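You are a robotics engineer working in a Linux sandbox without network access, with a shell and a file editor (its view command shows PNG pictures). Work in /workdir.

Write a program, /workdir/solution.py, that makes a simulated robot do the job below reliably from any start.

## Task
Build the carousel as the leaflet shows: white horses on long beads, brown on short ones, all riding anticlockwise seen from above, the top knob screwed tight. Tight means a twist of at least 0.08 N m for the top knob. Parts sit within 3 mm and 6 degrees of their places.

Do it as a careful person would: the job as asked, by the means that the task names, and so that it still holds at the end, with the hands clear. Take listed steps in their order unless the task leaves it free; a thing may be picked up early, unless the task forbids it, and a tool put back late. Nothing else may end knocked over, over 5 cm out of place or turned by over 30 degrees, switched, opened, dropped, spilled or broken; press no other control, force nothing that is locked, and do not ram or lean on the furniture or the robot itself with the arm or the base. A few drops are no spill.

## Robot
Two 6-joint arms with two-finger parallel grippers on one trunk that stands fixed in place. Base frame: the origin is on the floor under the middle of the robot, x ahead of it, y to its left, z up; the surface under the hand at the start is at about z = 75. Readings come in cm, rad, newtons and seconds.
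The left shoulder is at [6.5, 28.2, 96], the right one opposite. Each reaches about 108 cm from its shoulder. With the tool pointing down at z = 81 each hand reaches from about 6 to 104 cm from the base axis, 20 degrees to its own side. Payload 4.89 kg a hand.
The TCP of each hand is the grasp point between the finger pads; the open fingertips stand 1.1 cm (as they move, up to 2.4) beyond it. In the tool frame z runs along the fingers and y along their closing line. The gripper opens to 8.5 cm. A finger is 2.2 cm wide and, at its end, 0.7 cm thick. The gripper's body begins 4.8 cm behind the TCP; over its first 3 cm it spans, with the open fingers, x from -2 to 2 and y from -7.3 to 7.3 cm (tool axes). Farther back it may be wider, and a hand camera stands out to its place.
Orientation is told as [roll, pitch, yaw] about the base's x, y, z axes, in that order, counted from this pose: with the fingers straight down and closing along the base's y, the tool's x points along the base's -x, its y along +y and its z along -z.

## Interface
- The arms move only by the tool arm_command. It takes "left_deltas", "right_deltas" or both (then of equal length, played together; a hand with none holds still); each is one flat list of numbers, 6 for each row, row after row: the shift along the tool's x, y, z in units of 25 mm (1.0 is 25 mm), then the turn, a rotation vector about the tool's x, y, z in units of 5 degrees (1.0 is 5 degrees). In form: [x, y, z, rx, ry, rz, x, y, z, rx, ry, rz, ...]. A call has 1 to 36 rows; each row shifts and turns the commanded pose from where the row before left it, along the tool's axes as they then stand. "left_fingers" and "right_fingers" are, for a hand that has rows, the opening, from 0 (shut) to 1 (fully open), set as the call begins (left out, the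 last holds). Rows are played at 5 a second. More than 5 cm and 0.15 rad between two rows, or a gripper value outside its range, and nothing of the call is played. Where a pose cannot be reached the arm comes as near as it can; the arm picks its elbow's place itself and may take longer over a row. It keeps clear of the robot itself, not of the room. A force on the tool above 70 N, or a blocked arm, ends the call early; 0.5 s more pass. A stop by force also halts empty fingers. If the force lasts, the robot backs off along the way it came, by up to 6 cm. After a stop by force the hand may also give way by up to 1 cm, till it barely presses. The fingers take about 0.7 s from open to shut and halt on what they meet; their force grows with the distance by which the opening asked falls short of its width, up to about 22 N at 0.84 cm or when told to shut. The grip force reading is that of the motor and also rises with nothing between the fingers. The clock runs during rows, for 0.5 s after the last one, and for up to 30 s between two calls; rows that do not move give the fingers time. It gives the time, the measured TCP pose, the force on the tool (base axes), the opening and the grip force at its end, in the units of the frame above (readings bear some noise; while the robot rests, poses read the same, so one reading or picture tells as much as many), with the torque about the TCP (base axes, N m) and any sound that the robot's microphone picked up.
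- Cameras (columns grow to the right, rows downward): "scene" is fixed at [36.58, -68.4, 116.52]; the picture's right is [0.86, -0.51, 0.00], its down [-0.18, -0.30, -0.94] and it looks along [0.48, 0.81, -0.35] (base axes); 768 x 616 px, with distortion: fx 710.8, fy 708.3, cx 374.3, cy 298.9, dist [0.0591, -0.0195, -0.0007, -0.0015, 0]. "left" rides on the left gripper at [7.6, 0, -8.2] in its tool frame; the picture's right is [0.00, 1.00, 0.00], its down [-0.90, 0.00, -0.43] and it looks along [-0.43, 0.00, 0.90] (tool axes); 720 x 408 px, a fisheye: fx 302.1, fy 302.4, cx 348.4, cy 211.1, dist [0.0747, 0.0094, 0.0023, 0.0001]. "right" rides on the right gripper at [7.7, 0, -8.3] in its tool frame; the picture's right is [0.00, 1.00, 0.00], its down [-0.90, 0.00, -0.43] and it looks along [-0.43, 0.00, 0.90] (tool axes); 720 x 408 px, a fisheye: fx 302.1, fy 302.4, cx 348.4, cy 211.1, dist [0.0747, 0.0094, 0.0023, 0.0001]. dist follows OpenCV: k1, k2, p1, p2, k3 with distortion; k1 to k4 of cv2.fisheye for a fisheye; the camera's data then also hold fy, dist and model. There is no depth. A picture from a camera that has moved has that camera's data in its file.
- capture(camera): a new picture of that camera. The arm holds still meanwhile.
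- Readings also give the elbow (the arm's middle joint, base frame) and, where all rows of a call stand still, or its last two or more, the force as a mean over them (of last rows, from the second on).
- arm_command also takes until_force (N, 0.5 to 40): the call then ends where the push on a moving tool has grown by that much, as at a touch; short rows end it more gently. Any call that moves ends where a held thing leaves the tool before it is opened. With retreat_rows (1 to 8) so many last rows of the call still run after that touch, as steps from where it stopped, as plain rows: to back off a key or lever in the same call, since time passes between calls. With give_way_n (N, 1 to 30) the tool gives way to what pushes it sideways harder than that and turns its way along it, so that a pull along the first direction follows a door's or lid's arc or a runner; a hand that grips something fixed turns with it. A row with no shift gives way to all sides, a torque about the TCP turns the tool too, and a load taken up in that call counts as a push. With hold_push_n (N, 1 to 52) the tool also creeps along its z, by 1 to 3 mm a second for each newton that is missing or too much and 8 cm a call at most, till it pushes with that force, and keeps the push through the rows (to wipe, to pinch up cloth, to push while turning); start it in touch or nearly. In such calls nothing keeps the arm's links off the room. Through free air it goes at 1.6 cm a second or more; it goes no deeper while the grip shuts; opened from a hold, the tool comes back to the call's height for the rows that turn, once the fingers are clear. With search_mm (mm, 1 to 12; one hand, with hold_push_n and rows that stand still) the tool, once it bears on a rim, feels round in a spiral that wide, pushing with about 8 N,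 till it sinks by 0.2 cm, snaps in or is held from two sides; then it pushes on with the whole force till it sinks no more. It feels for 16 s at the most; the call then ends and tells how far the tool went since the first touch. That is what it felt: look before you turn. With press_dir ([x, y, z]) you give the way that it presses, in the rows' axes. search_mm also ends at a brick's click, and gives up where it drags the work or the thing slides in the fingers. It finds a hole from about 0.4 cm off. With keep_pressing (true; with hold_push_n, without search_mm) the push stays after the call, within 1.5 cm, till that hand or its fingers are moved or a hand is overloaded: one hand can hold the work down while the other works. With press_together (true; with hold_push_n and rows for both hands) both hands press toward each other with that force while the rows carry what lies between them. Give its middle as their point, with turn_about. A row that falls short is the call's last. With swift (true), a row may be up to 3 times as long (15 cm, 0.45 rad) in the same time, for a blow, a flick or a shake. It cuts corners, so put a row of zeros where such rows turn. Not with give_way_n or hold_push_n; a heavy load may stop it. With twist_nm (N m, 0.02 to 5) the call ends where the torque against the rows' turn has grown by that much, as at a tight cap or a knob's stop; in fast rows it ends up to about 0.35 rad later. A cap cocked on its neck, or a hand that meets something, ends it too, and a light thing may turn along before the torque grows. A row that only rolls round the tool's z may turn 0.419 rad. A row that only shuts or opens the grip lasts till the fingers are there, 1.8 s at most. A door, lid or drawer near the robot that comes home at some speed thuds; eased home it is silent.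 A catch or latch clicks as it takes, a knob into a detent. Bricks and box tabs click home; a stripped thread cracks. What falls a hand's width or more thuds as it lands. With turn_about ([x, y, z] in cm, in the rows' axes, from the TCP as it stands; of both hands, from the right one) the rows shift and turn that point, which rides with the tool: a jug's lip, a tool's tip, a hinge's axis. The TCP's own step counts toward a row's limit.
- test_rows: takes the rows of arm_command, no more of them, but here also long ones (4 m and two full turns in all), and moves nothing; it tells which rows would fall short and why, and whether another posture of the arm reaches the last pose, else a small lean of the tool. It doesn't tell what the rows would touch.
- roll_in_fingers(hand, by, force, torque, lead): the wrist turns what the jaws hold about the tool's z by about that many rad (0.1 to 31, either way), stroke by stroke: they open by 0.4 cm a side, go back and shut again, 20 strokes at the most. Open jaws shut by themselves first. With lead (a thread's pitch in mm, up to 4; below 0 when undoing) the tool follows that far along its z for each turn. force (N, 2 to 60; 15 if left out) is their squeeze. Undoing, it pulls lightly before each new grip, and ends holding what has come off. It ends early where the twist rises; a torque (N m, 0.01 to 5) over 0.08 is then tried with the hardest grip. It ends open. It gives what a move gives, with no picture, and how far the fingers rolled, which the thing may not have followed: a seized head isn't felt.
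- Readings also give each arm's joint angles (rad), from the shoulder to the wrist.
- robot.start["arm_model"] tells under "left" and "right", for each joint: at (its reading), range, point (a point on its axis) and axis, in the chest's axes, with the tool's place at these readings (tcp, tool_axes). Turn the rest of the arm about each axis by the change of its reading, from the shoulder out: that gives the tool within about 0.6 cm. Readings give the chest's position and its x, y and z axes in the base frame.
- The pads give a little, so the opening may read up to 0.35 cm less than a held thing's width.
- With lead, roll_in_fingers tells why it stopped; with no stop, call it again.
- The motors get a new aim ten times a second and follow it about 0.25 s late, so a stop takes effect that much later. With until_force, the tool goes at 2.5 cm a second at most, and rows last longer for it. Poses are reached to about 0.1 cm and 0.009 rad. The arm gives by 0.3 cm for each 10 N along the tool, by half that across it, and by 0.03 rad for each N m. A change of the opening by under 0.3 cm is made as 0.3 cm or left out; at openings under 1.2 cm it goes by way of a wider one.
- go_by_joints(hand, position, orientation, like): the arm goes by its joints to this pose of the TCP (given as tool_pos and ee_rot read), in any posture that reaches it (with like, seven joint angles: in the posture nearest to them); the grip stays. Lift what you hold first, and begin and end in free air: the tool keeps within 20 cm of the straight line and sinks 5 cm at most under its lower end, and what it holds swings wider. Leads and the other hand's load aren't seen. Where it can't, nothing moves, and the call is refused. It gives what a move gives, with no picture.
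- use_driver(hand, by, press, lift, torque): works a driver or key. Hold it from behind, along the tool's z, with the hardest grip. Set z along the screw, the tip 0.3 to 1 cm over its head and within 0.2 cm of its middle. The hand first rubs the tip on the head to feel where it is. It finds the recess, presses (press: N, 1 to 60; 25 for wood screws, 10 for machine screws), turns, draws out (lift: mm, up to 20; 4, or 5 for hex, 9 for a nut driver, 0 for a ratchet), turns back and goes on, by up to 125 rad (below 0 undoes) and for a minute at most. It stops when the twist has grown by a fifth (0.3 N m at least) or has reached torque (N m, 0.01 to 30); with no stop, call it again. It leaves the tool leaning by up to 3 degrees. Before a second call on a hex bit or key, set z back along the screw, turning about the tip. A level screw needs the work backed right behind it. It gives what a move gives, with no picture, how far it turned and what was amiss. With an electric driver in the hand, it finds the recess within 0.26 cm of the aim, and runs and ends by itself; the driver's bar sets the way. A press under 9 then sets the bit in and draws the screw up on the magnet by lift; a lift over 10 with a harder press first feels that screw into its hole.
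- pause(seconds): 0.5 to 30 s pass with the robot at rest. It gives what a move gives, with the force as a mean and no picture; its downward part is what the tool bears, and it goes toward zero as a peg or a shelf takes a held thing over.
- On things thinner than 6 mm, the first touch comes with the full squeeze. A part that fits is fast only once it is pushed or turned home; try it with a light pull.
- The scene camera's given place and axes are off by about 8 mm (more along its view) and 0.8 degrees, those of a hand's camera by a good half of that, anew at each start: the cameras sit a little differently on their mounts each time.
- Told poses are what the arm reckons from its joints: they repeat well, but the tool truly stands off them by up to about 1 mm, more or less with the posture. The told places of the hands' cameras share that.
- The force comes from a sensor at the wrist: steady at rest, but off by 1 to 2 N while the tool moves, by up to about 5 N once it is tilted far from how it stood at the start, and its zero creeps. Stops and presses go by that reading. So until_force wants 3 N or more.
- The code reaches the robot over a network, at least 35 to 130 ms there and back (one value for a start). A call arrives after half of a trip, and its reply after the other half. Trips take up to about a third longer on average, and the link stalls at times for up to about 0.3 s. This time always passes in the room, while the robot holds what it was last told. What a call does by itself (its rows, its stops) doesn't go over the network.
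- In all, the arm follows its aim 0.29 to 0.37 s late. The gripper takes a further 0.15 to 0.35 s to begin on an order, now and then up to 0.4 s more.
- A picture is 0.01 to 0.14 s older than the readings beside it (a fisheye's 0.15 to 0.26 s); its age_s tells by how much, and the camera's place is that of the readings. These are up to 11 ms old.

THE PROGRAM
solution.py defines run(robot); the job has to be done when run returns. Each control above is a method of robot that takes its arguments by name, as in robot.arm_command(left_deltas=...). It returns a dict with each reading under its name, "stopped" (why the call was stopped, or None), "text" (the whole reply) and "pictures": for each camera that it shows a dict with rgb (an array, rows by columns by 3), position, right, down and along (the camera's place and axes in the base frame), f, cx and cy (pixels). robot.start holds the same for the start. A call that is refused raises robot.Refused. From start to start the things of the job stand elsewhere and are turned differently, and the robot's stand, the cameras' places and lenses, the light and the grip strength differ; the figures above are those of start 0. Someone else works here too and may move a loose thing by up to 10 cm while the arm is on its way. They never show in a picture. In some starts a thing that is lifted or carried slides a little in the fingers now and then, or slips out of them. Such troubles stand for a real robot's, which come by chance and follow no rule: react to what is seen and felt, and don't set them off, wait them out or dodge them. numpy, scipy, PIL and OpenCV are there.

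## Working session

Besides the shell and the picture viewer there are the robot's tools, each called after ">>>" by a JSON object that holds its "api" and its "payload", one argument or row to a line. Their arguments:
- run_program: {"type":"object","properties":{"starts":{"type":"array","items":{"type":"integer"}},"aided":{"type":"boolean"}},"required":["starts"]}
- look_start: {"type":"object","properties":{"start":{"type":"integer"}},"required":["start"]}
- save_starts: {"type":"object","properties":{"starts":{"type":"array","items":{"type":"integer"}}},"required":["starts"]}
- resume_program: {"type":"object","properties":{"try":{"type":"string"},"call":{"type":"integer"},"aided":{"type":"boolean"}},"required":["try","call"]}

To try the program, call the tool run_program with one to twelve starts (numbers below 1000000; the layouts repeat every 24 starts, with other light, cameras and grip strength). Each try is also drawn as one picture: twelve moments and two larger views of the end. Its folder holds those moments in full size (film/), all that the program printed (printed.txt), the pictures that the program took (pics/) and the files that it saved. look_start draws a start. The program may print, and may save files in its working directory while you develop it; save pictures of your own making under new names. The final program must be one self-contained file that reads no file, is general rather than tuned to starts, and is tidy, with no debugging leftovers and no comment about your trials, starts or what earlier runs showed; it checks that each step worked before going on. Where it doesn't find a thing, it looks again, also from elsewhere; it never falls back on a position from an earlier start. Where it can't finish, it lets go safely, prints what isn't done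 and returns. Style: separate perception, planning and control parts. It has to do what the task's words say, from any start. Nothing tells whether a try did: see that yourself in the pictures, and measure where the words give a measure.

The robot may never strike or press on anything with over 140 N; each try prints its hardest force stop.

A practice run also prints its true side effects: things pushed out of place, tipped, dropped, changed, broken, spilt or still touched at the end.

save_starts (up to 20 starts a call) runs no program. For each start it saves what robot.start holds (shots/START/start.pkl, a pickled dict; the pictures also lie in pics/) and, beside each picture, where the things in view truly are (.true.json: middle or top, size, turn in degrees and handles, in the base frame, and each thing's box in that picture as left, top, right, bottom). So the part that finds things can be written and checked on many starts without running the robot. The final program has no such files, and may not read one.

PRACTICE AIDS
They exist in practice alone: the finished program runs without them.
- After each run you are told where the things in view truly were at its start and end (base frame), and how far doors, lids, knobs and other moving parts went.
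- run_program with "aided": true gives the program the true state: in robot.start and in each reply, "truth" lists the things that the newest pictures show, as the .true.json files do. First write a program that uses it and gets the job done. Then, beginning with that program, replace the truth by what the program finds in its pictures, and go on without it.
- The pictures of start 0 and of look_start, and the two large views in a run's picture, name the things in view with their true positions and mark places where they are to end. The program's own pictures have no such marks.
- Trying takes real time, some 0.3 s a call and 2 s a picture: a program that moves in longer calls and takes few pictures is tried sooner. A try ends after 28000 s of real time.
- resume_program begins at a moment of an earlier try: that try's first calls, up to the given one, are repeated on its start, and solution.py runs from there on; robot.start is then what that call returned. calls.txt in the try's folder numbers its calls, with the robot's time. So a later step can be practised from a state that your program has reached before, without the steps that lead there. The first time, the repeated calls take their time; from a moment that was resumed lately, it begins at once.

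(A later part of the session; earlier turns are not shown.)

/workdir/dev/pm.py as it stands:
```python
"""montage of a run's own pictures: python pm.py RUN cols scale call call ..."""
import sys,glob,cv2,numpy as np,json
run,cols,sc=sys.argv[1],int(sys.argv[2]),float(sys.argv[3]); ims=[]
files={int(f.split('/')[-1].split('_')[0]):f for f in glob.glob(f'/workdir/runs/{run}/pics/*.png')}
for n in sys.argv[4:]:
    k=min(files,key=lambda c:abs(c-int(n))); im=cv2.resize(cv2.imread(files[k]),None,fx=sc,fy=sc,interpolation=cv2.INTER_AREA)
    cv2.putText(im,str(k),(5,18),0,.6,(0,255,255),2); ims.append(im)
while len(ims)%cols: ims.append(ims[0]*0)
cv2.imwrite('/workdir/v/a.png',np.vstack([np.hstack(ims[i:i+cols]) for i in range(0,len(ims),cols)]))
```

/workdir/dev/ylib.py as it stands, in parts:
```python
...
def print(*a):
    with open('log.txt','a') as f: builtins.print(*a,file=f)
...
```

```bash
cd /workdir; for d in runs/026_* runs/027_*; do echo "$d: $(ls $d/pics | grep png | sed 's/.png//; s/_left/L/; s/_right/R/; s/_scene/S/' | sort -n | tr '\n' ' ')"; done; python - <<'E'
import cv2,glob,numpy as np
ims=[]
for d in sorted(glob.glob('/workdir/runs/026_*')+glob.glob('/workdir/runs/027_*')):
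    f=sorted(glob.glob(d+'/film/11_*'))[0]
    im=cv2.imread(f); print(d,im.shape)
E
```

```text
runs/026_start306: 000L 000R 000S 006L 010L 014L 017L 021L 026R 030R 034R 037R 041R 046L 055L 069L 074L 083L 097L 102L 110L 124L 130R 143L 152L 165L 170L 181L 192L 209L 214L 224L 231L 245L 252R 259R 270R 277L 284L 299L 303L 314R 323R 334R 339L 348L 355L 368L 371L 377L 381L 388L 395L 405L 408L 414L 417L 425L 433L 447L 450L 459L 467L 480L 484R 490R 493R 502L 512R 521R 530R 536L 541L 544L 547L 550L 561L 566L 569L 572L 576R 583R 593R 597R 604R 611R 615L 
runs/026_start307: 000L 000R 000S 006L 010L 014L 017L 021L 026R 030R 034R 037R 041R 047L 057L 074L 077L 086L 099L 104L 112L 126L 131R 141R 150R 160R 163R 176L 185L 194L 200R 212L 221L 232L 237R 245R 259R 262R 269R 282R 287R 291L 294L 298L 301L 304L 308R 311R 315R 318R 321R 326L 336R 345R 359R 364L 375R 383R 393R 396R 402R 405R 413R 421R 431R 435R 441R 444R 452L 459L 473L 477L 483L 488L 495L 506R 515R 526R 531L 543R 550R 560R 565R 569L 573R 577R 583L 594R 598L 602R 606R 609R 621R 625L 629R 633R 636R 645R 659R 663R 671R 678R 682R 
runs/026_start308: 000L 000R 000S 006L 009L 013L 016L 020L 025R 029R 033R 036R 040R 046L 054L 059L 063L 072L 080L 084L 095R 101R 105R 114L 122L 138L 142L 153L 166L 171L 178L 188L 193L 204L 211L 224L 230R 242L 249L 259L 265R 278L 285L 294L 300R 307R 320R 323R 330R 343R 349L 360R 368R 380R 386L 396L 404L 418L 422L 429L 442L 445L 453L 464L 467L 476L 484L 497L 500L 506L 509L 517L 527R 535R 548R 551R 555R 559L 563R 567R 578R 589R 593R 598L 602R 605R 612R 627R 631R 638R 645R 650L 
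runs/026_start309: 000L 000R 000S 006L 010L 014L 017L 021L 026R 030R 034R 037R 041R 046L 053L 058L 067L 075L 090L 094L 102L 117L 120L 128L 141L 146R 157L 165L 177L 182L 193L 201L 221L 226L 237L 244L 257L 261L 269L 279L 286R 292L 295L 298L 301L 304L 309R 312R 315R 318R 321R 326R 335R 344R 350L 362R 369R 378R 384L 396R 403R 412R 415R 424R 433R 439L 447L 456L 461R 468R 471R 479L 493R 501R 519R 524L 533L 540L 550L 553L 557R 561L 566R 571R 582L 586R 590L 596R 599R 606R 624R 628R 635R 638R 645R 652R 664R 667R 
runs/026_start310: 000L 000R 000S 006L 010L 014L 017L 021L 026R 030R 034R 037R 041R 046R 053R 057R 063R 066R 076L 080L 084L 087L 091L 096R 099R 103R 106R 109R 115R 121R 125R 134L 143L 165L 170L 178L 193L 196L 205L 217L 222L 229L 245L 251R 263L 270L 283L 287L 298L 305L 319L 323R 331R 341R 347L 354L 369L 373L 384R 392R 405R 411L 421R 430R 439R 443R 451R 466R 469R 476R 490R 495L 505L 512L 524L 527L 538R 546R 556R 560R 564R 568L 572R 575R 587R 591R 595L 599R 602R 610R 628R 632R 639R 646R 649R 
runs/026_start311: 000L 000R 000S 006L 009L 013L 016L 020L 025R 029R 033R 036R 040R 046R 053R 057R 066R 074R 078R 088L 098L 111L 116L 124L 137L 141L 149L 162L 168R 180L 188L 200L 206R 219L 227L 240L 245R 258L 265L 277L 282L 289L 301L 305L 314L 328L 331L 342L 349L 362L 365L 376R 383R 396R 399R 407R 422R 425R 433R 443R 448L 454L 457L 465L 474L 483L 494L 497L 506L 514L 523L 527R 531L 535R 540R 543R 554R 564R 568L 578R 582L 587R 591R 595R 604R 608L 620R 624L 628R 632R 637R 646R 649R 658R 662L 667R 671R 676L 686R 689R 699R 703L 707R 711R 716L 728R 731R 740R 744L 748R 752R 757R 765R 768R 772L 776R 780R 784R 791R 801R 804R 811R 821R 824R 
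runs/026_start312: 000L 000R 000S 006L 010L 014L 017L 021L 026R 030R 034R 037R 041R 046L 056L 076L 081L 090L 101L 106L 115L 128L 133L 142L 145L 159L 164L 174L 182L 195L 201R 213L 221L 224L 233L 238R 245R 248R 258R 262R 270R 279R 285L 295L 302L 313L 317L 330R 338R 347R 352R 359R 369R 375L 384L 397L 401R 407R 411R 419L 430L 438L 450L 454L 460L 463L 470L 479L 487L 500L 503L 507R 512L 516L 521R 533L 537R 541L 545L 550R 559R 569R 572R 579R 590R 594L 
runs/027_start313: 000L 000R 000S 006L 009L 013L 016L 020L 025R 029R 033R 036R 040R 046L 055L 059L 068L 076L 092L 097L 105L 120L 124L 132L 151L 156R 167L 175L 188L 194R 207L 214L 227L 233R 245L 253L 263L 267R 276R 287R 292R 299R 309R 314L 326R 336R 348R 354L 366R 374R 387R 391R 398R 411R 415L 423L 436L 439L 449R 458R 471R 475R 481R 484R 492L 503R 511R 527R 532L 536R 540L 545L 550R 561L 565R 570L 574L 579R 586R 600R 603R 610R 620R 623R 
runs/027_start314: 000L 000R 000S 006L 010L 014L 017L 021L 026R 030R 034R 037R 041R 046R 053R 057R 068L 075L 079L 087L 095L 113L 118L 129L 143L 148L 157L 170L 175L 182L 200L 204L 217L 226L 239L 244L 258L 265L 278L 282R 289R 304R 307R 316R 326R 331L 342L 350L 365L 370L 381R 389R 400R 405R 412R 422R 427R 434R 444R 450L 460L 469L 482L 485L 496R 504R 514R 518R 523L 528R 533L 537L 548L 560R 565L 570R 575L 579R 589R 601R 606R 613R 621R 624R 
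runs/027_start315: 000L 000R 000S 006L 009L 013L 016L 020L 025R 029R 033R 036R 040R 046L 057L 082L 087L 095L 108L 112L 120L 133L 138R 148R 157R 167R 171R 183L 191L 204L 210R 222L 229L 239L 244L 251L 261L 268R 275R 285R 290L 302R 310R 324R 329L 341R 348R 361R 365R 373R 382R 386R 394R 409R 415L 425R 436R 439R 451R 457L 468L 477L 492L 496R 500L 505R 509R 512R 519R 551R 554R 566R 570R 577R 587R 590R 
runs/027_start316: 000L 000R 000S 006L 010L 014L 017L 021L 026R 030R 034R 037R 041R 046R 053R 057R 067L 076L 092L 097L 105L 117L 122L 130L 140L 145L 156L 165L 174L 180R 193L 201L 214L 220R 233L 241L 250L 256R 263R 273R 277L 284L 295L 298L 309L 316L 326L 329L 338L 347L 359L 364R 373R 382R 386R 394R 427R 436R 442L 454R 463R 475R 480L 490L 497L 513L 516L 520R 524L 528L 534R 545L 549R 553L 558L 563R 570R 582R 586R 593R 602R 606L 
runs/027_start317: 000L 000R 000S 006L 009L 013L 016L 020L 025R 029R 033R 036R 040R 045L 052L 056L 065L 073L 084L 088L 096L 111L 115L 123L 134L 139R 151L 159L 169L 174L 185L 193L 203L 208L 219L 226L 239L 243R 251R 262R 266L 275L 284L 287L 299R 308R 322R 327L 339R 347R 362R 367R 374R 384R 387R 396R 409R 414L 423L 431L 440L 444R 451R 454R 462L 473L 482L 491L 494L 499R 503L 508R 512R 525L 536L 540R 545L 550R 553R 561R 581R 584R 591R 598R 601R 
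runs/027_start318: 000L 000R 000S 006L 010L 014L 017L 021L 026R 030R 034R 037R 041R 046L 056L 067L 072L 081L 091L 095L 104L 107L 119L 124R 134R 143R 156R 160R 173L 180L 190L 196R 208L 215L 226L 232R 239R 249R 252R 259R 273R 279L 290R 298R 314R 320L 330R 335L 338L 341L 344L 347L 351R 355R 358R 361R 364R 369R 377R 389R 393R 401R 412R 416L 423L 433L 438R 444R 447R 455L 466R 474R 485R 490L 502R 509R 518R 522R 527L 531R 535R 540L 552R 556L 560R 564R 567R 575R 588R 592R 599R 609R 613R 
runs/027_start319: 000L 000R 000S 006L 009L 013L 016L 020L 025R 029R 033R 036R 040R 045L 053L 057L 060L 070R 079R 083R 092L 100L 117L 122L 130L 156L 161L 169L 178L 183R 193R 202R 212R 215R 228L 237L 248L 254R 266L 273L 286L 290R 298R 311R 316L 323L 335L 338L 347L 356L 370L 374R 380R 384R 393L 403L 410L 419L 425R 433R 442R 447L 454L 467L 472R 479R 482R 491L 502R 509R 522R 527L 537R 546R 555R 560L 565R 569L 574R 579L 591R 603L 607R 611L 617R 620R 627R 650R 662R 665R 673R 680R 683R 
/workdir/runs/026_start306 (400, 640, 3)
/workdir/runs/026_start307 (400, 640, 3)
/workdir/runs/026_start308 (400, 640, 3)
/workdir/runs/026_start309 (400, 640, 3)
/workdir/runs/026_start310 (400, 640, 3)
/workdir/runs/026_start311 (400, 640, 3)
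/workdir/runs/026_start312 (400, 640, 3)
/workdir/runs/027_start313 (400, 640, 3)
/workdir/runs/027_start314 (400, 640, 3)
/workdir/runs/027_start315 (400, 640, 3)
/workdir/runs/027_start316 (400, 640, 3)
/workdir/runs/027_start317 (400, 640, 3)
/workdir/runs/027_start318 (400, 640, 3)
/workdir/runs/027_start319 (400, 640, 3)
```

```bash
cd /workdir; python - <<'E'
import cv2,glob,numpy as np
ims=[]
for d in sorted(glob.glob('/workdir/runs/026_*')+glob.glob('/workdir/runs/027_*')):
    f=sorted(glob.glob(d+'/film/11_*'))[0]
    im=cv2.imread(f)
    hsv=cv2.cvtColor(im,cv2.COLOR_BGR2HSV)
    m=((hsv[...,0]>18)&(hsv[...,0]<30)&(hsv[...,1]>190)&(hsv[...,2]>110)).astype(np.uint8)
    m=cv2.morphologyEx(m,cv2.MORPH_CLOSE,np.ones((5,5),np.uint8))
    n,l,st,c=cv2.connectedComponentsWithStats(m)
    k=1+np.argmax(st[1:,4]); x,y=c[k].astype(int)
    p=cv2.copyMakeBorder(im,100,100,100,100,cv2.BORDER_CONSTANT)
    cr=p[y+100-80:y+100+25,x+100-45:x+100+45]
    cr=cv2.resize(cr,None,fx=3.2,fy=3.2,interpolation=cv2.INTER_CUBIC)
    cv2.putText(cr,d[-3:],(5,20),0,.7,(0,255,255),2); ims.append(cr)
while len(ims)%5: ims.append(ims[0]*0)
cv2.imwrite('/workdir/v/ends.png',np.vstack([np.hstack(ims[i:i+5]) for i in range(0,len(ims),5)]))
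E
python dev/pm.py 026_start307 3 0.7 245 259 262 269 282 287 291 326 336; cp v/a.png v/e307.png
python dev/pm.py 026_start309 3 0.7 261 269 279 286 292 309 326 335 344; cp v/a.png v/e309.png
```

```text
(no output)
```

View /workdir/v/ends.png

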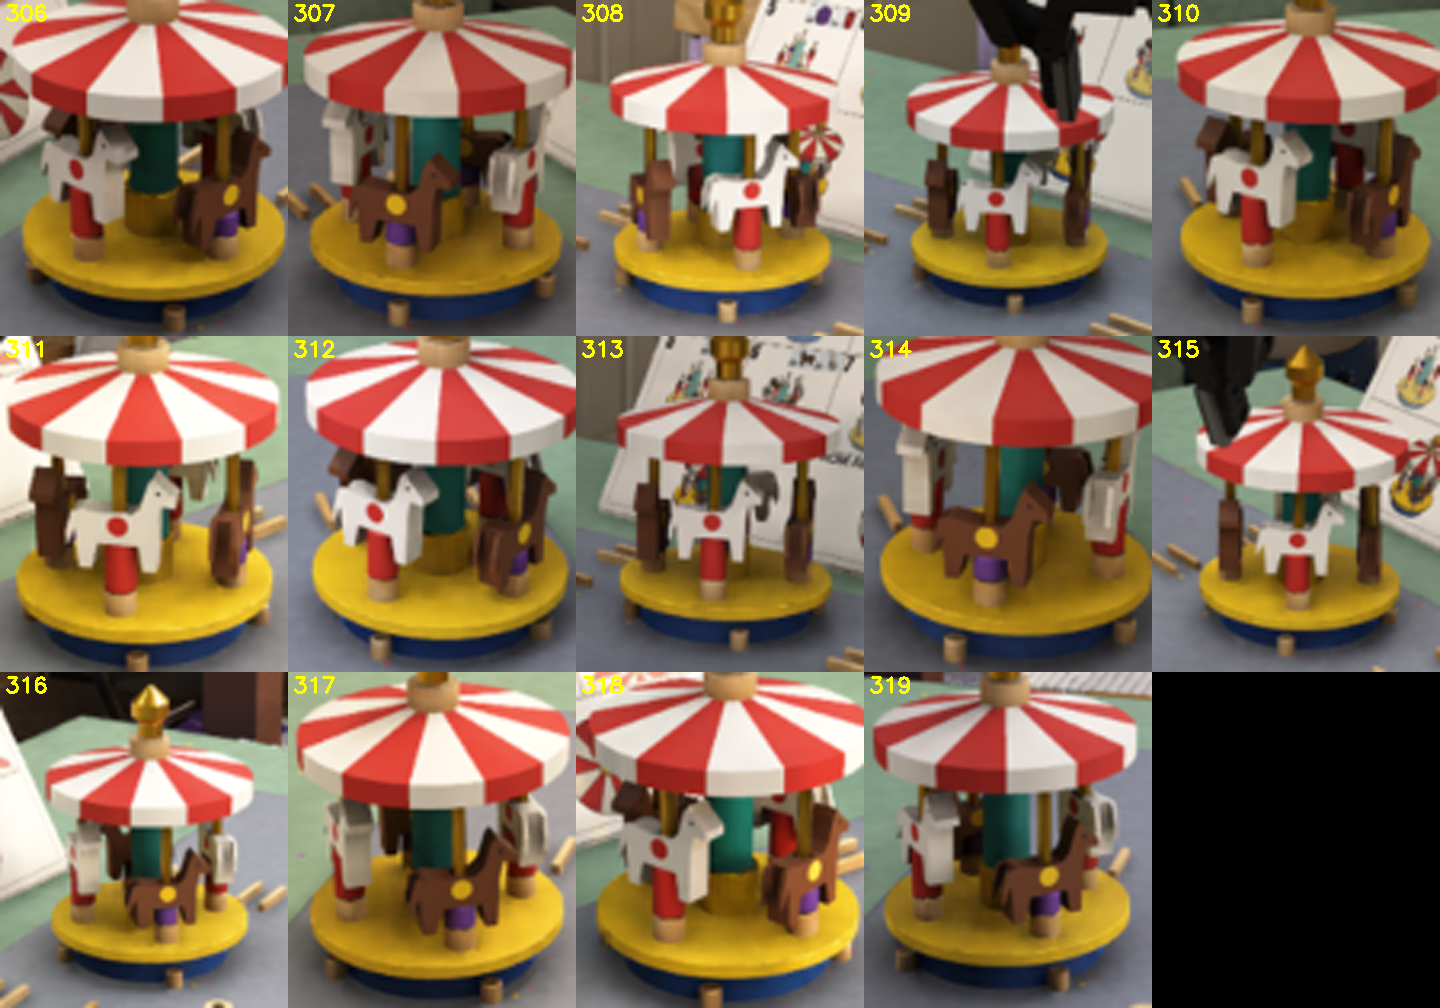

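View /workdir/v/e307.png

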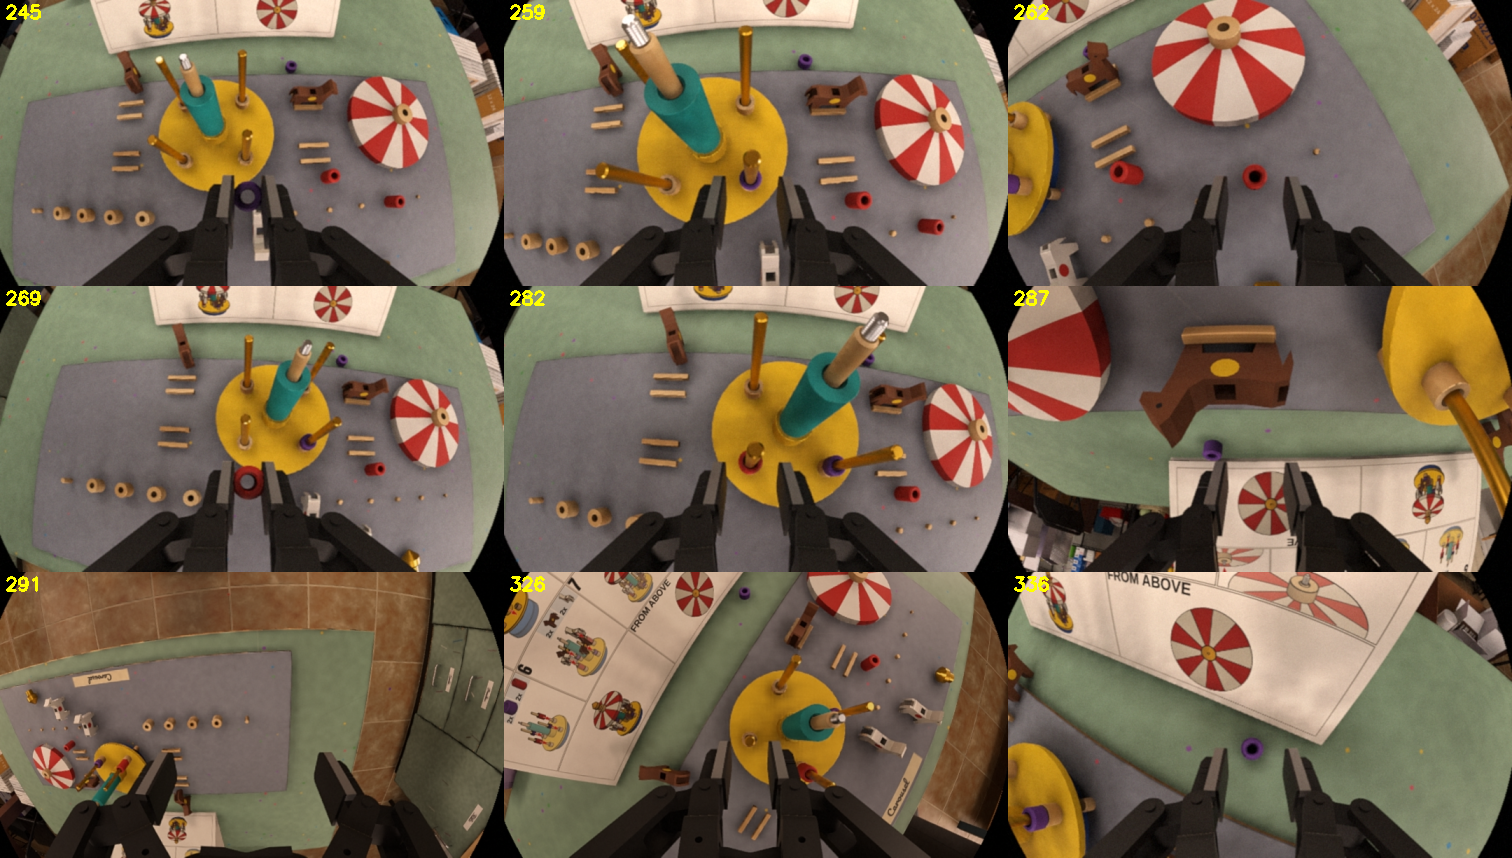

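View /workdir/v/e309.png

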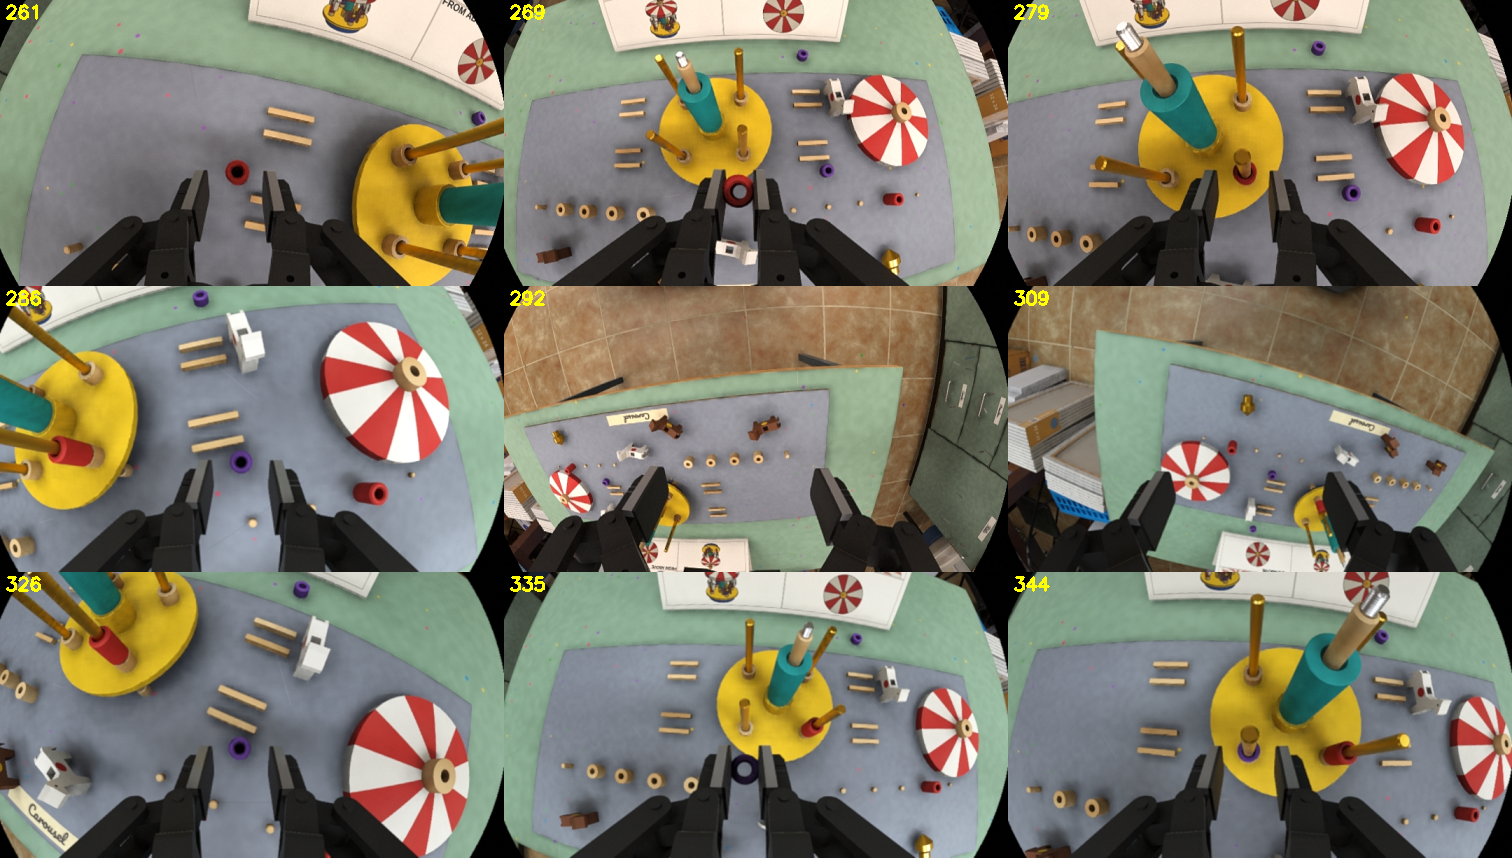

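```bash
cd /workdir; python dev/pm.py 026_start310 3 0.7 46 53 57 63 66 115 121 125 134; cp v/a.png v/e310.png
python dev/pm.py 027_start318 3 0.7 279 290 298 314 320 330 369 377 389; cp v/a.png v/e318.png
python dev/pm.py 026_start311 4 0.52 523 527 543 554 564 578 595 604 620 637 658 686 699 728 740 765 784 791 801 804; cp v/a.png v/e311.png
```

```text
(no output)
```

View /workdir/v/e310.png

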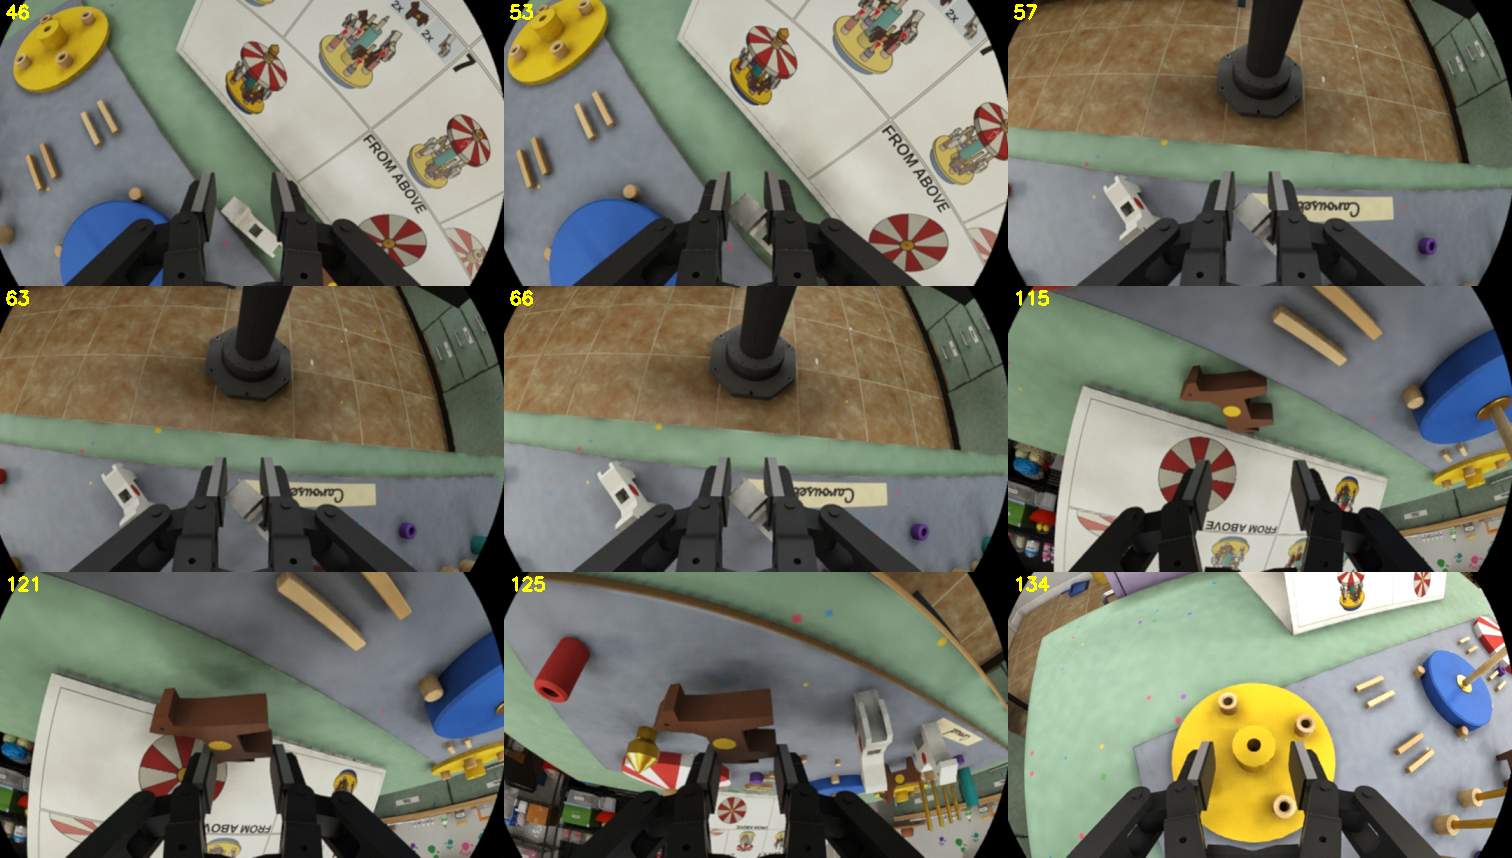

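View /workdir/v/e318.png

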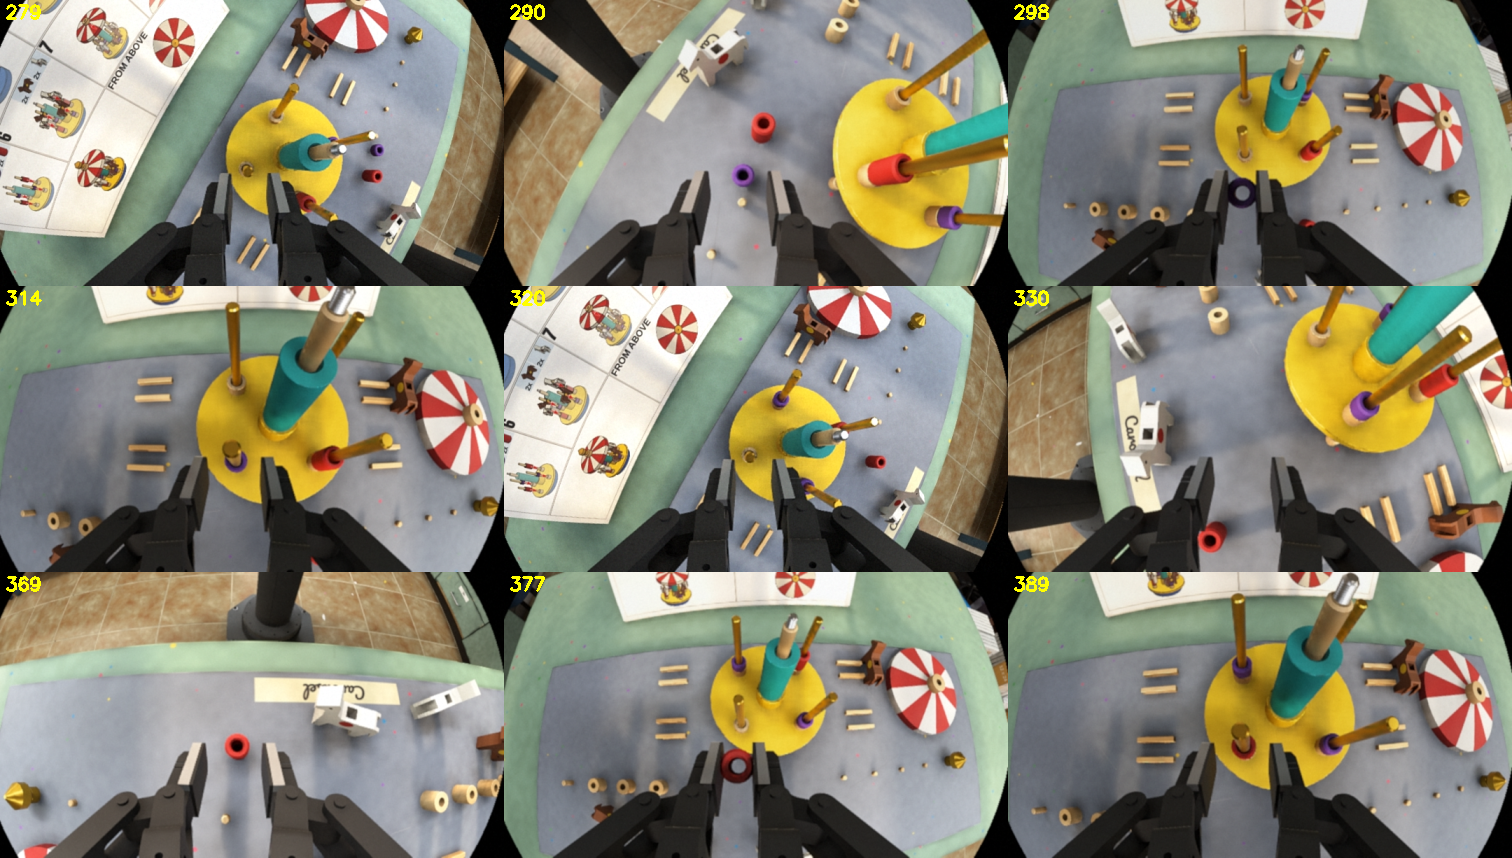

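View /workdir/v/e311.png

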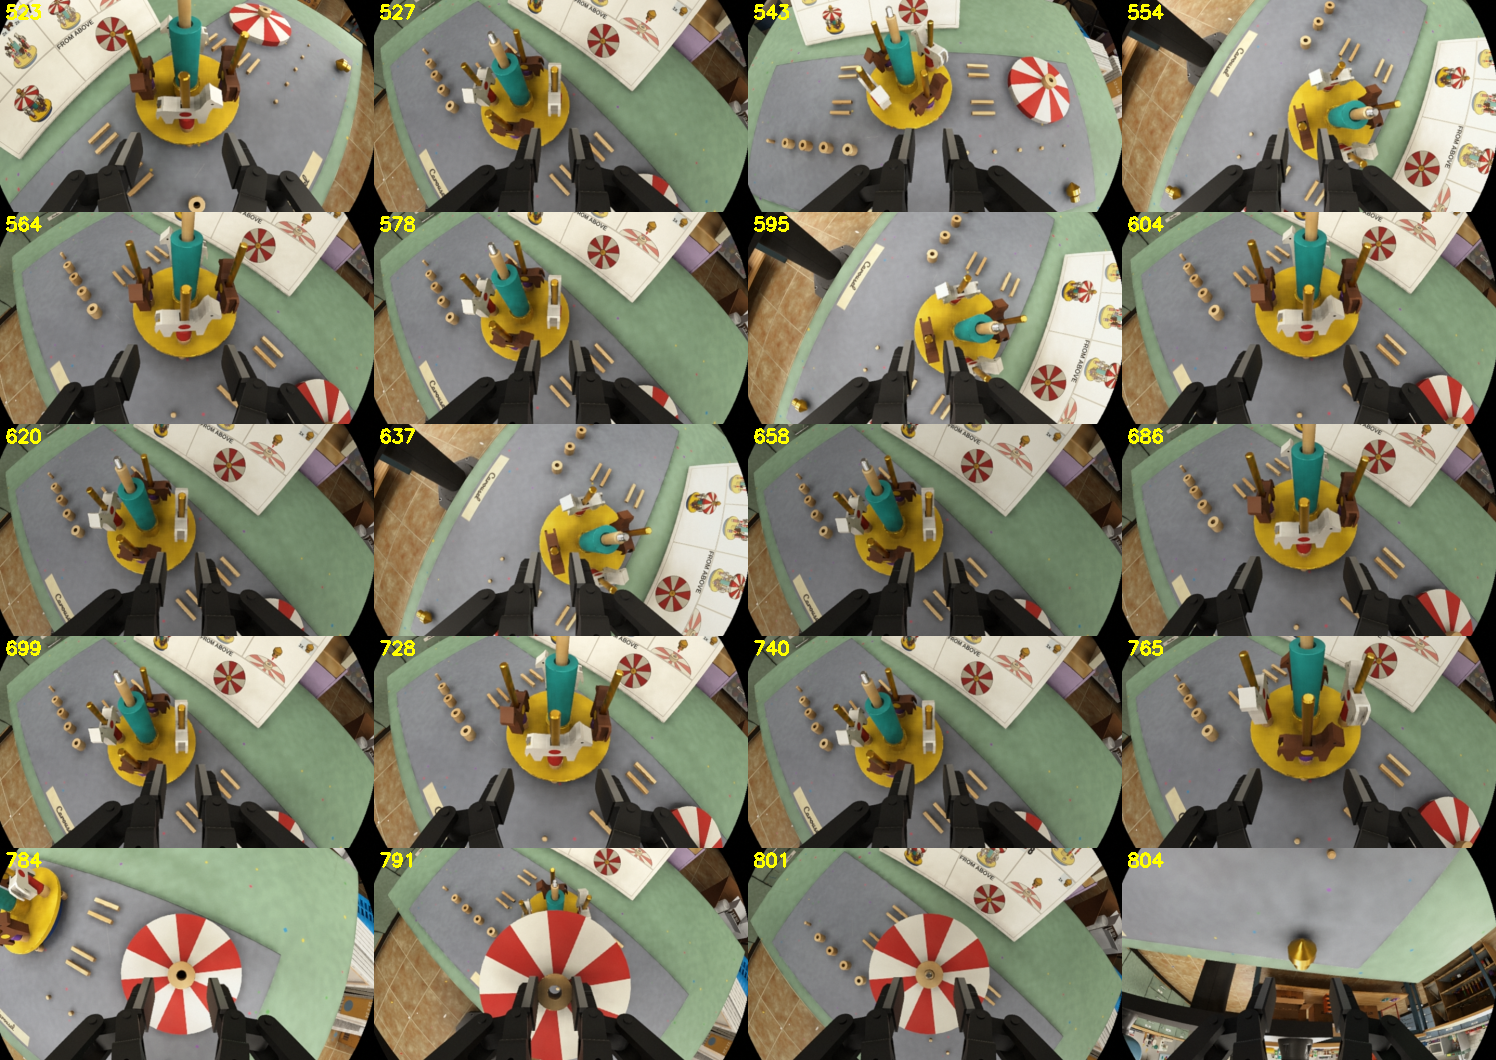

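```bash
cd /workdir; sed -n 44,78p runs/026_start310/calls.txt | tr '\n' ';'; python dev/pm.py 026_start310 3 0.7 6 26 30 76 96 99 103 106 109; cp v/a.png v/e310b.png
```

```text
44 107.9 s arm_command;45 109.0 s pause;46 109.1 s capture;47 110.1 s arm_command;48 111.9 s arm_command;49 113.0 s arm_command;50 114.1 s pause;51 114.2 s capture;52 115.6 s arm_command;53 116.7 s pause;54 116.8 s capture;55 117.8 s arm_command;56 119.6 s arm_command;57 120.9 s arm_command;58 122.4 s arm_command;59 127.7 s arm_command;60 132.6 s arm_command;61 133.7 s pause;62 133.8 s capture;63 137.4 s arm_command;64 138.5 s pause;65 138.6 s capture;66 146.3 s arm_command;67 147.4 s pause;68 147.5 s capture;69 149.9 s arm_command;70 151.0 s pause;71 151.1 s capture;72 153.2 s arm_command;73 154.3 s pause;74 154.4 s capture;75 158.0 s arm_command;76 163.1 s arm_command;77 164.2 s pause;78 164.3 s capture;
```

View /workdir/v/e310b.png

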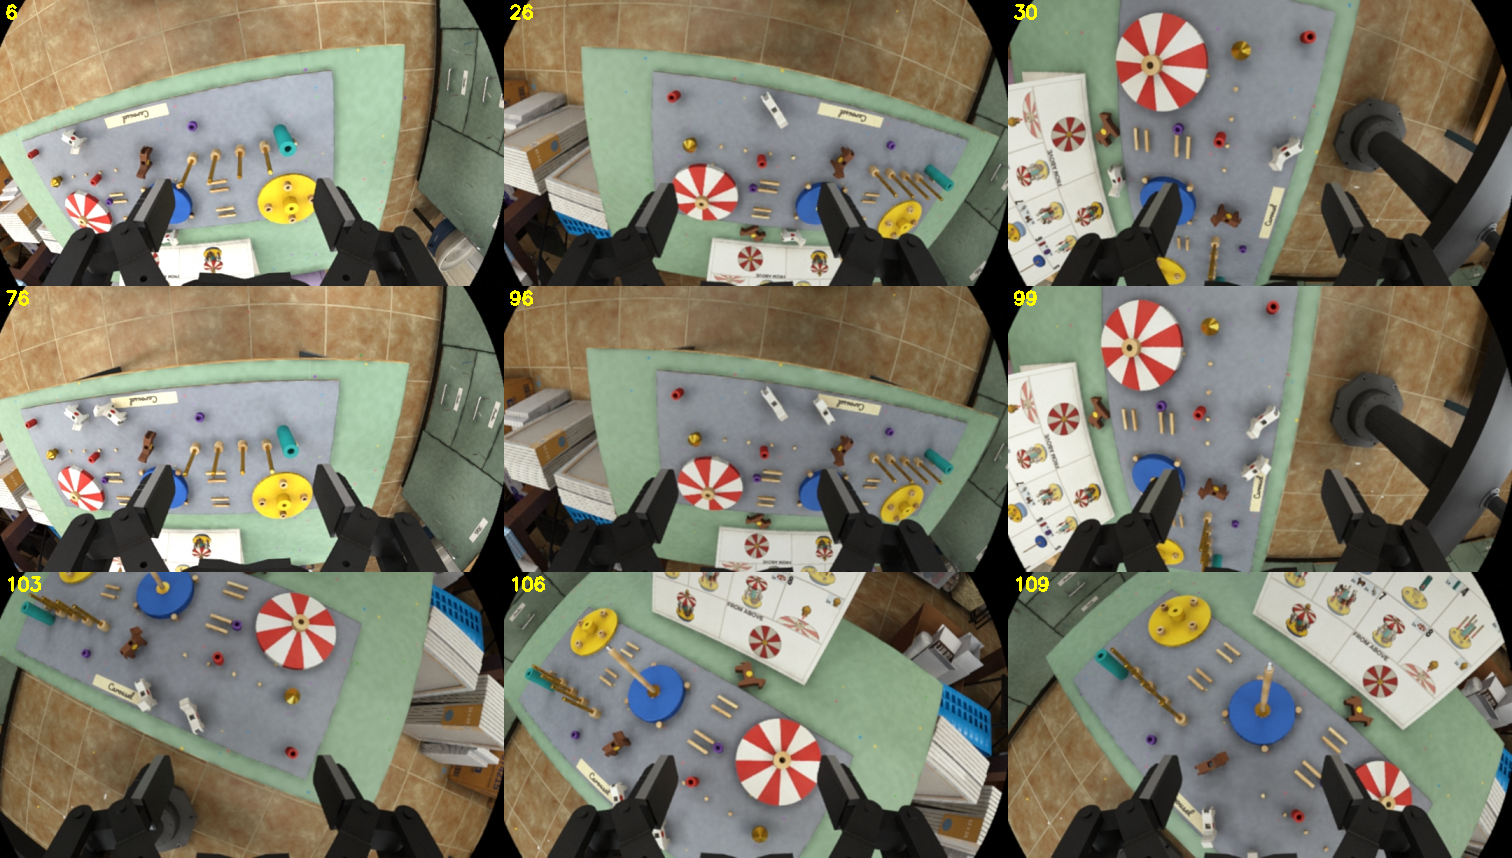

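>>> {"api": "run_program", "payload": {
  "starts": [320,321,322,323]
}}

```text
start 320: the program ran to its end; ended at 1502 s after 814 calls; force stops 0; side effects: none; picture: runs/028_start320/film.png
truly, at the start (base frame, cm): carousel deck middle [91.5, 22.0, 77.6], turned -90.0 degrees; centre column middle [71.8, 22.2, 80.1], turned 52.0 degrees; striped canopy middle [91.5, -33.0, 78.1], turned -90.0 degrees; carousel pole middle [79.0, 19.5, 81.2], turned -90.0 degrees; long bead middle [73.4, -4.6, 77.4], turned 107.0 degrees; carousel horse middle [72.2, -20.6, 78.7], turned -155.0 degrees; carousel pole middle [79.0, 14.5, 81.2], turned -90.0 degrees; short bead middle [83.2, 4.6, 76.6], turned 123.0 degrees; carousel horse middle [98.5, -17.6, 78.7], turned -145.0 degrees; carousel pole middle [79.0, 9.5, 81.2], turned -90.0 degrees; long bead middle [79.0, -30.5, 77.4], turned -90.0 degrees; carousel horse middle [103.5, -5.5, 77.8], turned 91.0 degrees; carousel pole middle [79.0, 4.5, 81.2], turned -90.0 degrees; short bead middle [69.5, -4.1, 76.6], turned -77.0 degrees; carousel horse middle [74.3, 13.7, 78.7], turned -114.0 degrees; top knob middle [79.0, -36.5, 77.8], turned -90.0 degrees
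truly, at the end (base frame, cm): carousel deck middle [90.0, -5.7, 79.8], turned 73.0 degrees; centre column middle [90.0, -5.7, 85.7], turned 29.0 degrees; striped canopy middle [90.0, -5.7, 90.9], turned -87.0 degrees; carousel pole middle [94.6, -3.3, 84.2], turned -40.0 degrees; long bead middle [85.4, -8.1, 81.8], turned 89.0 degrees; carousel horse middle [85.5, -8.1, 84.6], turned -62.0 degrees; carousel pole middle [85.4, -8.1, 84.2], turned 157.0 degrees; short bead middle [92.5, -10.3, 81.0], turned -92.0 degrees; carousel horse middle [87.5, -1.2, 83.0], turned -152.0 degrees; carousel pole middle [87.6, -1.1, 84.2], turned 158.0 degrees; long bead middle [94.6, -3.3, 81.8], turned -177.0 degrees; carousel horse middle [94.5, -3.2, 84.6], turned 118.0 degrees; carousel pole middle [92.5, -10.3, 84.2], turned -166.0 degrees; short bead middle [87.6, -1.1, 81.0], turned -84.0 degrees; carousel horse middle [92.5, -10.2, 83.0], turned 28.0 degrees; top knob middle [90.0, -5.6, 95.1], turned -84.0 degrees
The carousel is built and its knob is tight.

start 321: the program ran to its end; ended at 1436 s after 744 calls; force stops 0; side effects: none; picture: runs/028_start321/film.png
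truly, at the start (base frame, cm): carousel deck middle [92.6, 28.5, 77.6], turned 165.0 degrees; centre column middle [79.4, 15.2, 80.1], turned -33.0 degrees; striped canopy middle [86.5, -33.0, 78.1], turned -90.0 degrees; carousel pole middle [74.0, 19.5, 81.2], turned -90.0 degrees; long bead middle [64.6, 3.2, 77.4], turned 23.0 degrees; carousel horse middle [97.1, -4.2, 77.8], turned -150.0 degrees; carousel pole middle [74.0, 14.5, 81.2], turned -90.0 degrees; short bead middle [77.9, -18.4, 76.6], turned 30.0 degrees; carousel horse middle [66.2, -13.4, 78.7], turned -28.0 degrees; carousel pole middle [74.0, 9.5, 81.2], turned -90.0 degrees; long bead middle [74.0, -30.5, 77.4], turned -90.0 degrees; carousel horse middle [92.5, 14.8, 78.7], turned -85.0 degrees; carousel pole middle [74.0, 4.5, 81.2], turned -90.0 degrees; short bead middle [98.9, -12.9, 75.7], turned -168.0 degrees; carousel horse middle [78.4, 24.4, 78.7], turned -107.0 degrees; top knob middle [64.4, -36.5, 77.3], turned -5.0 degrees
truly, at the end (base frame, cm): carousel deck middle [85.1, -5.6, 79.8], turned -12.0 degrees; centre column middle [85.1, -5.6, 85.7], turned -87.0 degrees; striped canopy middle [85.2, -5.6, 90.9], turned -82.0 degrees; carousel pole middle [87.9, -9.9, 84.2], turned 13.0 degrees; long bead middle [80.7, -8.3, 81.8], turned -175.0 degrees; carousel horse middle [89.4, -2.7, 84.6], turned 125.0 degrees; carousel pole middle [80.7, -8.3, 84.2], turned 164.0 degrees; short bead middle [88.0, -10.0, 81.0], turned 168.0 degrees; carousel horse middle [82.3, -1.3, 83.0], turned -147.0 degrees; carousel pole middle [82.4, -1.2, 84.2], turned 161.0 degrees; long bead middle [89.5, -2.9, 81.8], turned -172.0 degrees; carousel horse middle [80.8, -8.4, 84.6], turned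 -57.0 degrees; carousel pole middle [89.5, -2.8, 84.2], turned -22.0 degrees; short bead middle [82.3, -1.3, 81.0], turned 137.0 degrees; carousel horse middle [88.0, -9.9, 83.0], turned 30.0 degrees; top knob middle [85.1, -5.5, 95.1], turned -172.0 degrees
The carousel is built and its knob is tight.

start 322: the program ran to its end; ended at 1489 s after 803 calls; force stops 0; side effects: none; picture: runs/028_start322/film.png
truly, at the start (base frame, cm): carousel deck middle [93.3, 26.7, 77.6], turned -83.0 degrees; centre column middle [88.9, 14.3, 80.1], turned -86.0 degrees; striped canopy middle [86.5, -33.0, 78.1], turned -90.0 degrees; carousel pole middle [74.0, 19.5, 81.2], turned -90.0 degrees; long bead middle [87.7, -15.7, 77.4], turned 38.0 degrees; carousel horse middle [77.0, -18.8, 78.7], turned 128.0 degrees; carousel pole middle [74.0, 14.5, 81.2], turned -90.0 degrees; short bead middle [72.0, 0.5, 76.6], turned -105.0 degrees; carousel horse middle [88.9, -22.3, 78.7], turned 5.0 degrees; carousel pole middle [74.0, 9.5, 81.2], turned -90.0 degrees; long bead middle [74.0, -30.5, 77.4], turned -90.0 degrees; carousel horse middle [92.2, 10.3, 78.7], turned 1.0 degrees; carousel pole middle [74.0, 4.5, 81.2], turned -90.0 degrees; short bead middle [69.9, -7.4, 76.6], turned 90.0 degrees; carousel horse middle [68.4, 23.1, 78.7], turned 47.0 degrees; top knob middle [74.0, -36.5, 77.8], turned -90.0 degrees
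truly, at the end (base frame, cm): carousel deck middle [84.9, -5.5, 79.8], turned 49.0 degrees; centre column middle [84.9, -5.5, 85.7], turned 64.0 degrees; striped canopy middle [84.9, -5.5, 90.9], turned -115.0 degrees; carousel pole middle [90.1, -5.2, 84.2], turned -75.0 degrees; long bead middle [90.0, -5.2, 81.8], turned 158.0 degrees; carousel horse middle [79.8, -5.9, 84.6], turned -84.0 degrees; carousel pole middle [79.7, -5.8, 84.2], turned 141.0 degrees; short bead middle [85.2, -10.7, 81.0], turned -25.0 degrees; carousel horse middle [84.5, -0.4, 83.0], turned -176.0 degrees; carousel pole middle [84.6, -0.3, 84.2], turned 140.0 degrees; long bead middle [79.7, -5.8, 81.8], turned -114.0 degrees; carousel horse middle [90.0, -5.0, 84.6], turned 96.0 degrees; carousel pole middle [85.2, -10.7, 84.2], turned 171.0 degrees; short bead middle [84.5, -0.3, 81.0], turned 49.0 degrees; carousel horse middle [85.3, -10.6, 83.0], turned 6.0 degrees; top knob middle [84.9, -5.5, 95.1], turned 107.0 degrees
The carousel is built and its knob is tight.

start 323: the program ran to its end; ended at 1506 s after 801 calls; force stops 0; side effects: none; picture: runs/028_start323/film.png
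truly, at the start (base frame, cm): carousel deck middle [93.6, 24.1, 77.6], turned -78.0 degrees; centre column middle [71.5, 0.4, 80.1], turned 54.0 degrees; striped canopy middle [91.5, -33.0, 78.1], turned -90.0 degrees; carousel pole middle [79.0, 19.5, 81.2], turned -90.0 degrees; long bead middle [90.8, -16.9, 77.4], turned -121.0 degrees; carousel horse middle [75.7, -10.9, 78.7], turned -3.0 degrees; carousel pole middle [79.0, 14.5, 81.2], turned -90.0 degrees; short bead middle [70.5, -14.5, 76.6], turned -28.0 degrees; carousel horse middle [95.6, -21.6, 78.7], turned -156.0 degrees; carousel pole middle [79.0, 9.5, 81.2], turned -90.0 degrees; long bead middle [79.0, -30.5, 77.4], turned -90.0 degrees; carousel horse middle [73.8, 21.5, 78.7], turned 112.0 degrees; carousel pole middle [79.0, 4.5, 81.2], turned -90.0 degrees; short bead middle [83.6, -16.5, 76.6], turned -54.0 degrees; carousel horse middle [100.6, 2.9, 78.2], turned -71.0 degrees; top knob middle [79.0, -36.5, 77.8], turned -90.0 degrees
truly, at the end (base frame, cm): carousel deck middle [90.2, -5.6, 79.8], turned 69.0 degrees; centre column middle [90.2, -5.5, 85.7], turned -132.0 degrees; striped canopy middle [90.2, -5.5, 90.9], turned -90.0 degrees; carousel pole middle [94.9, -3.5, 84.2], turned -43.0 degrees; long bead middle [94.9, -3.5, 81.8], turned 99.0 degrees; carousel horse middle [94.8, -3.5, 84.6], turned 113.0 degrees; carousel pole middle [85.4, -7.7, 84.2], turned 153.0 degrees; short bead middle [88.0, -0.8, 81.0], turned -44.0 degrees; carousel horse middle [87.9, -0.9, 83.0], turned -156.0 degrees; carousel pole middle [88.0, -0.8, 84.2], turned 154.0 degrees; long bead middle [85.4, -7.6, 81.8], turned -96.0 degrees; carousel horse middle [85.5, -7.7, 84.6], turned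 -67.0 degrees; carousel pole middle [92.3, -10.3, 84.2], turned -172.0 degrees; short bead middle [92.2, -10.3, 81.0], turned 114.0 degrees; carousel horse middle [92.3, -10.3, 83.0], turned 22.0 degrees; top knob middle [90.2, -5.5, 95.1], turned -88.0 degrees
The carousel is built and its knob is tight.
```

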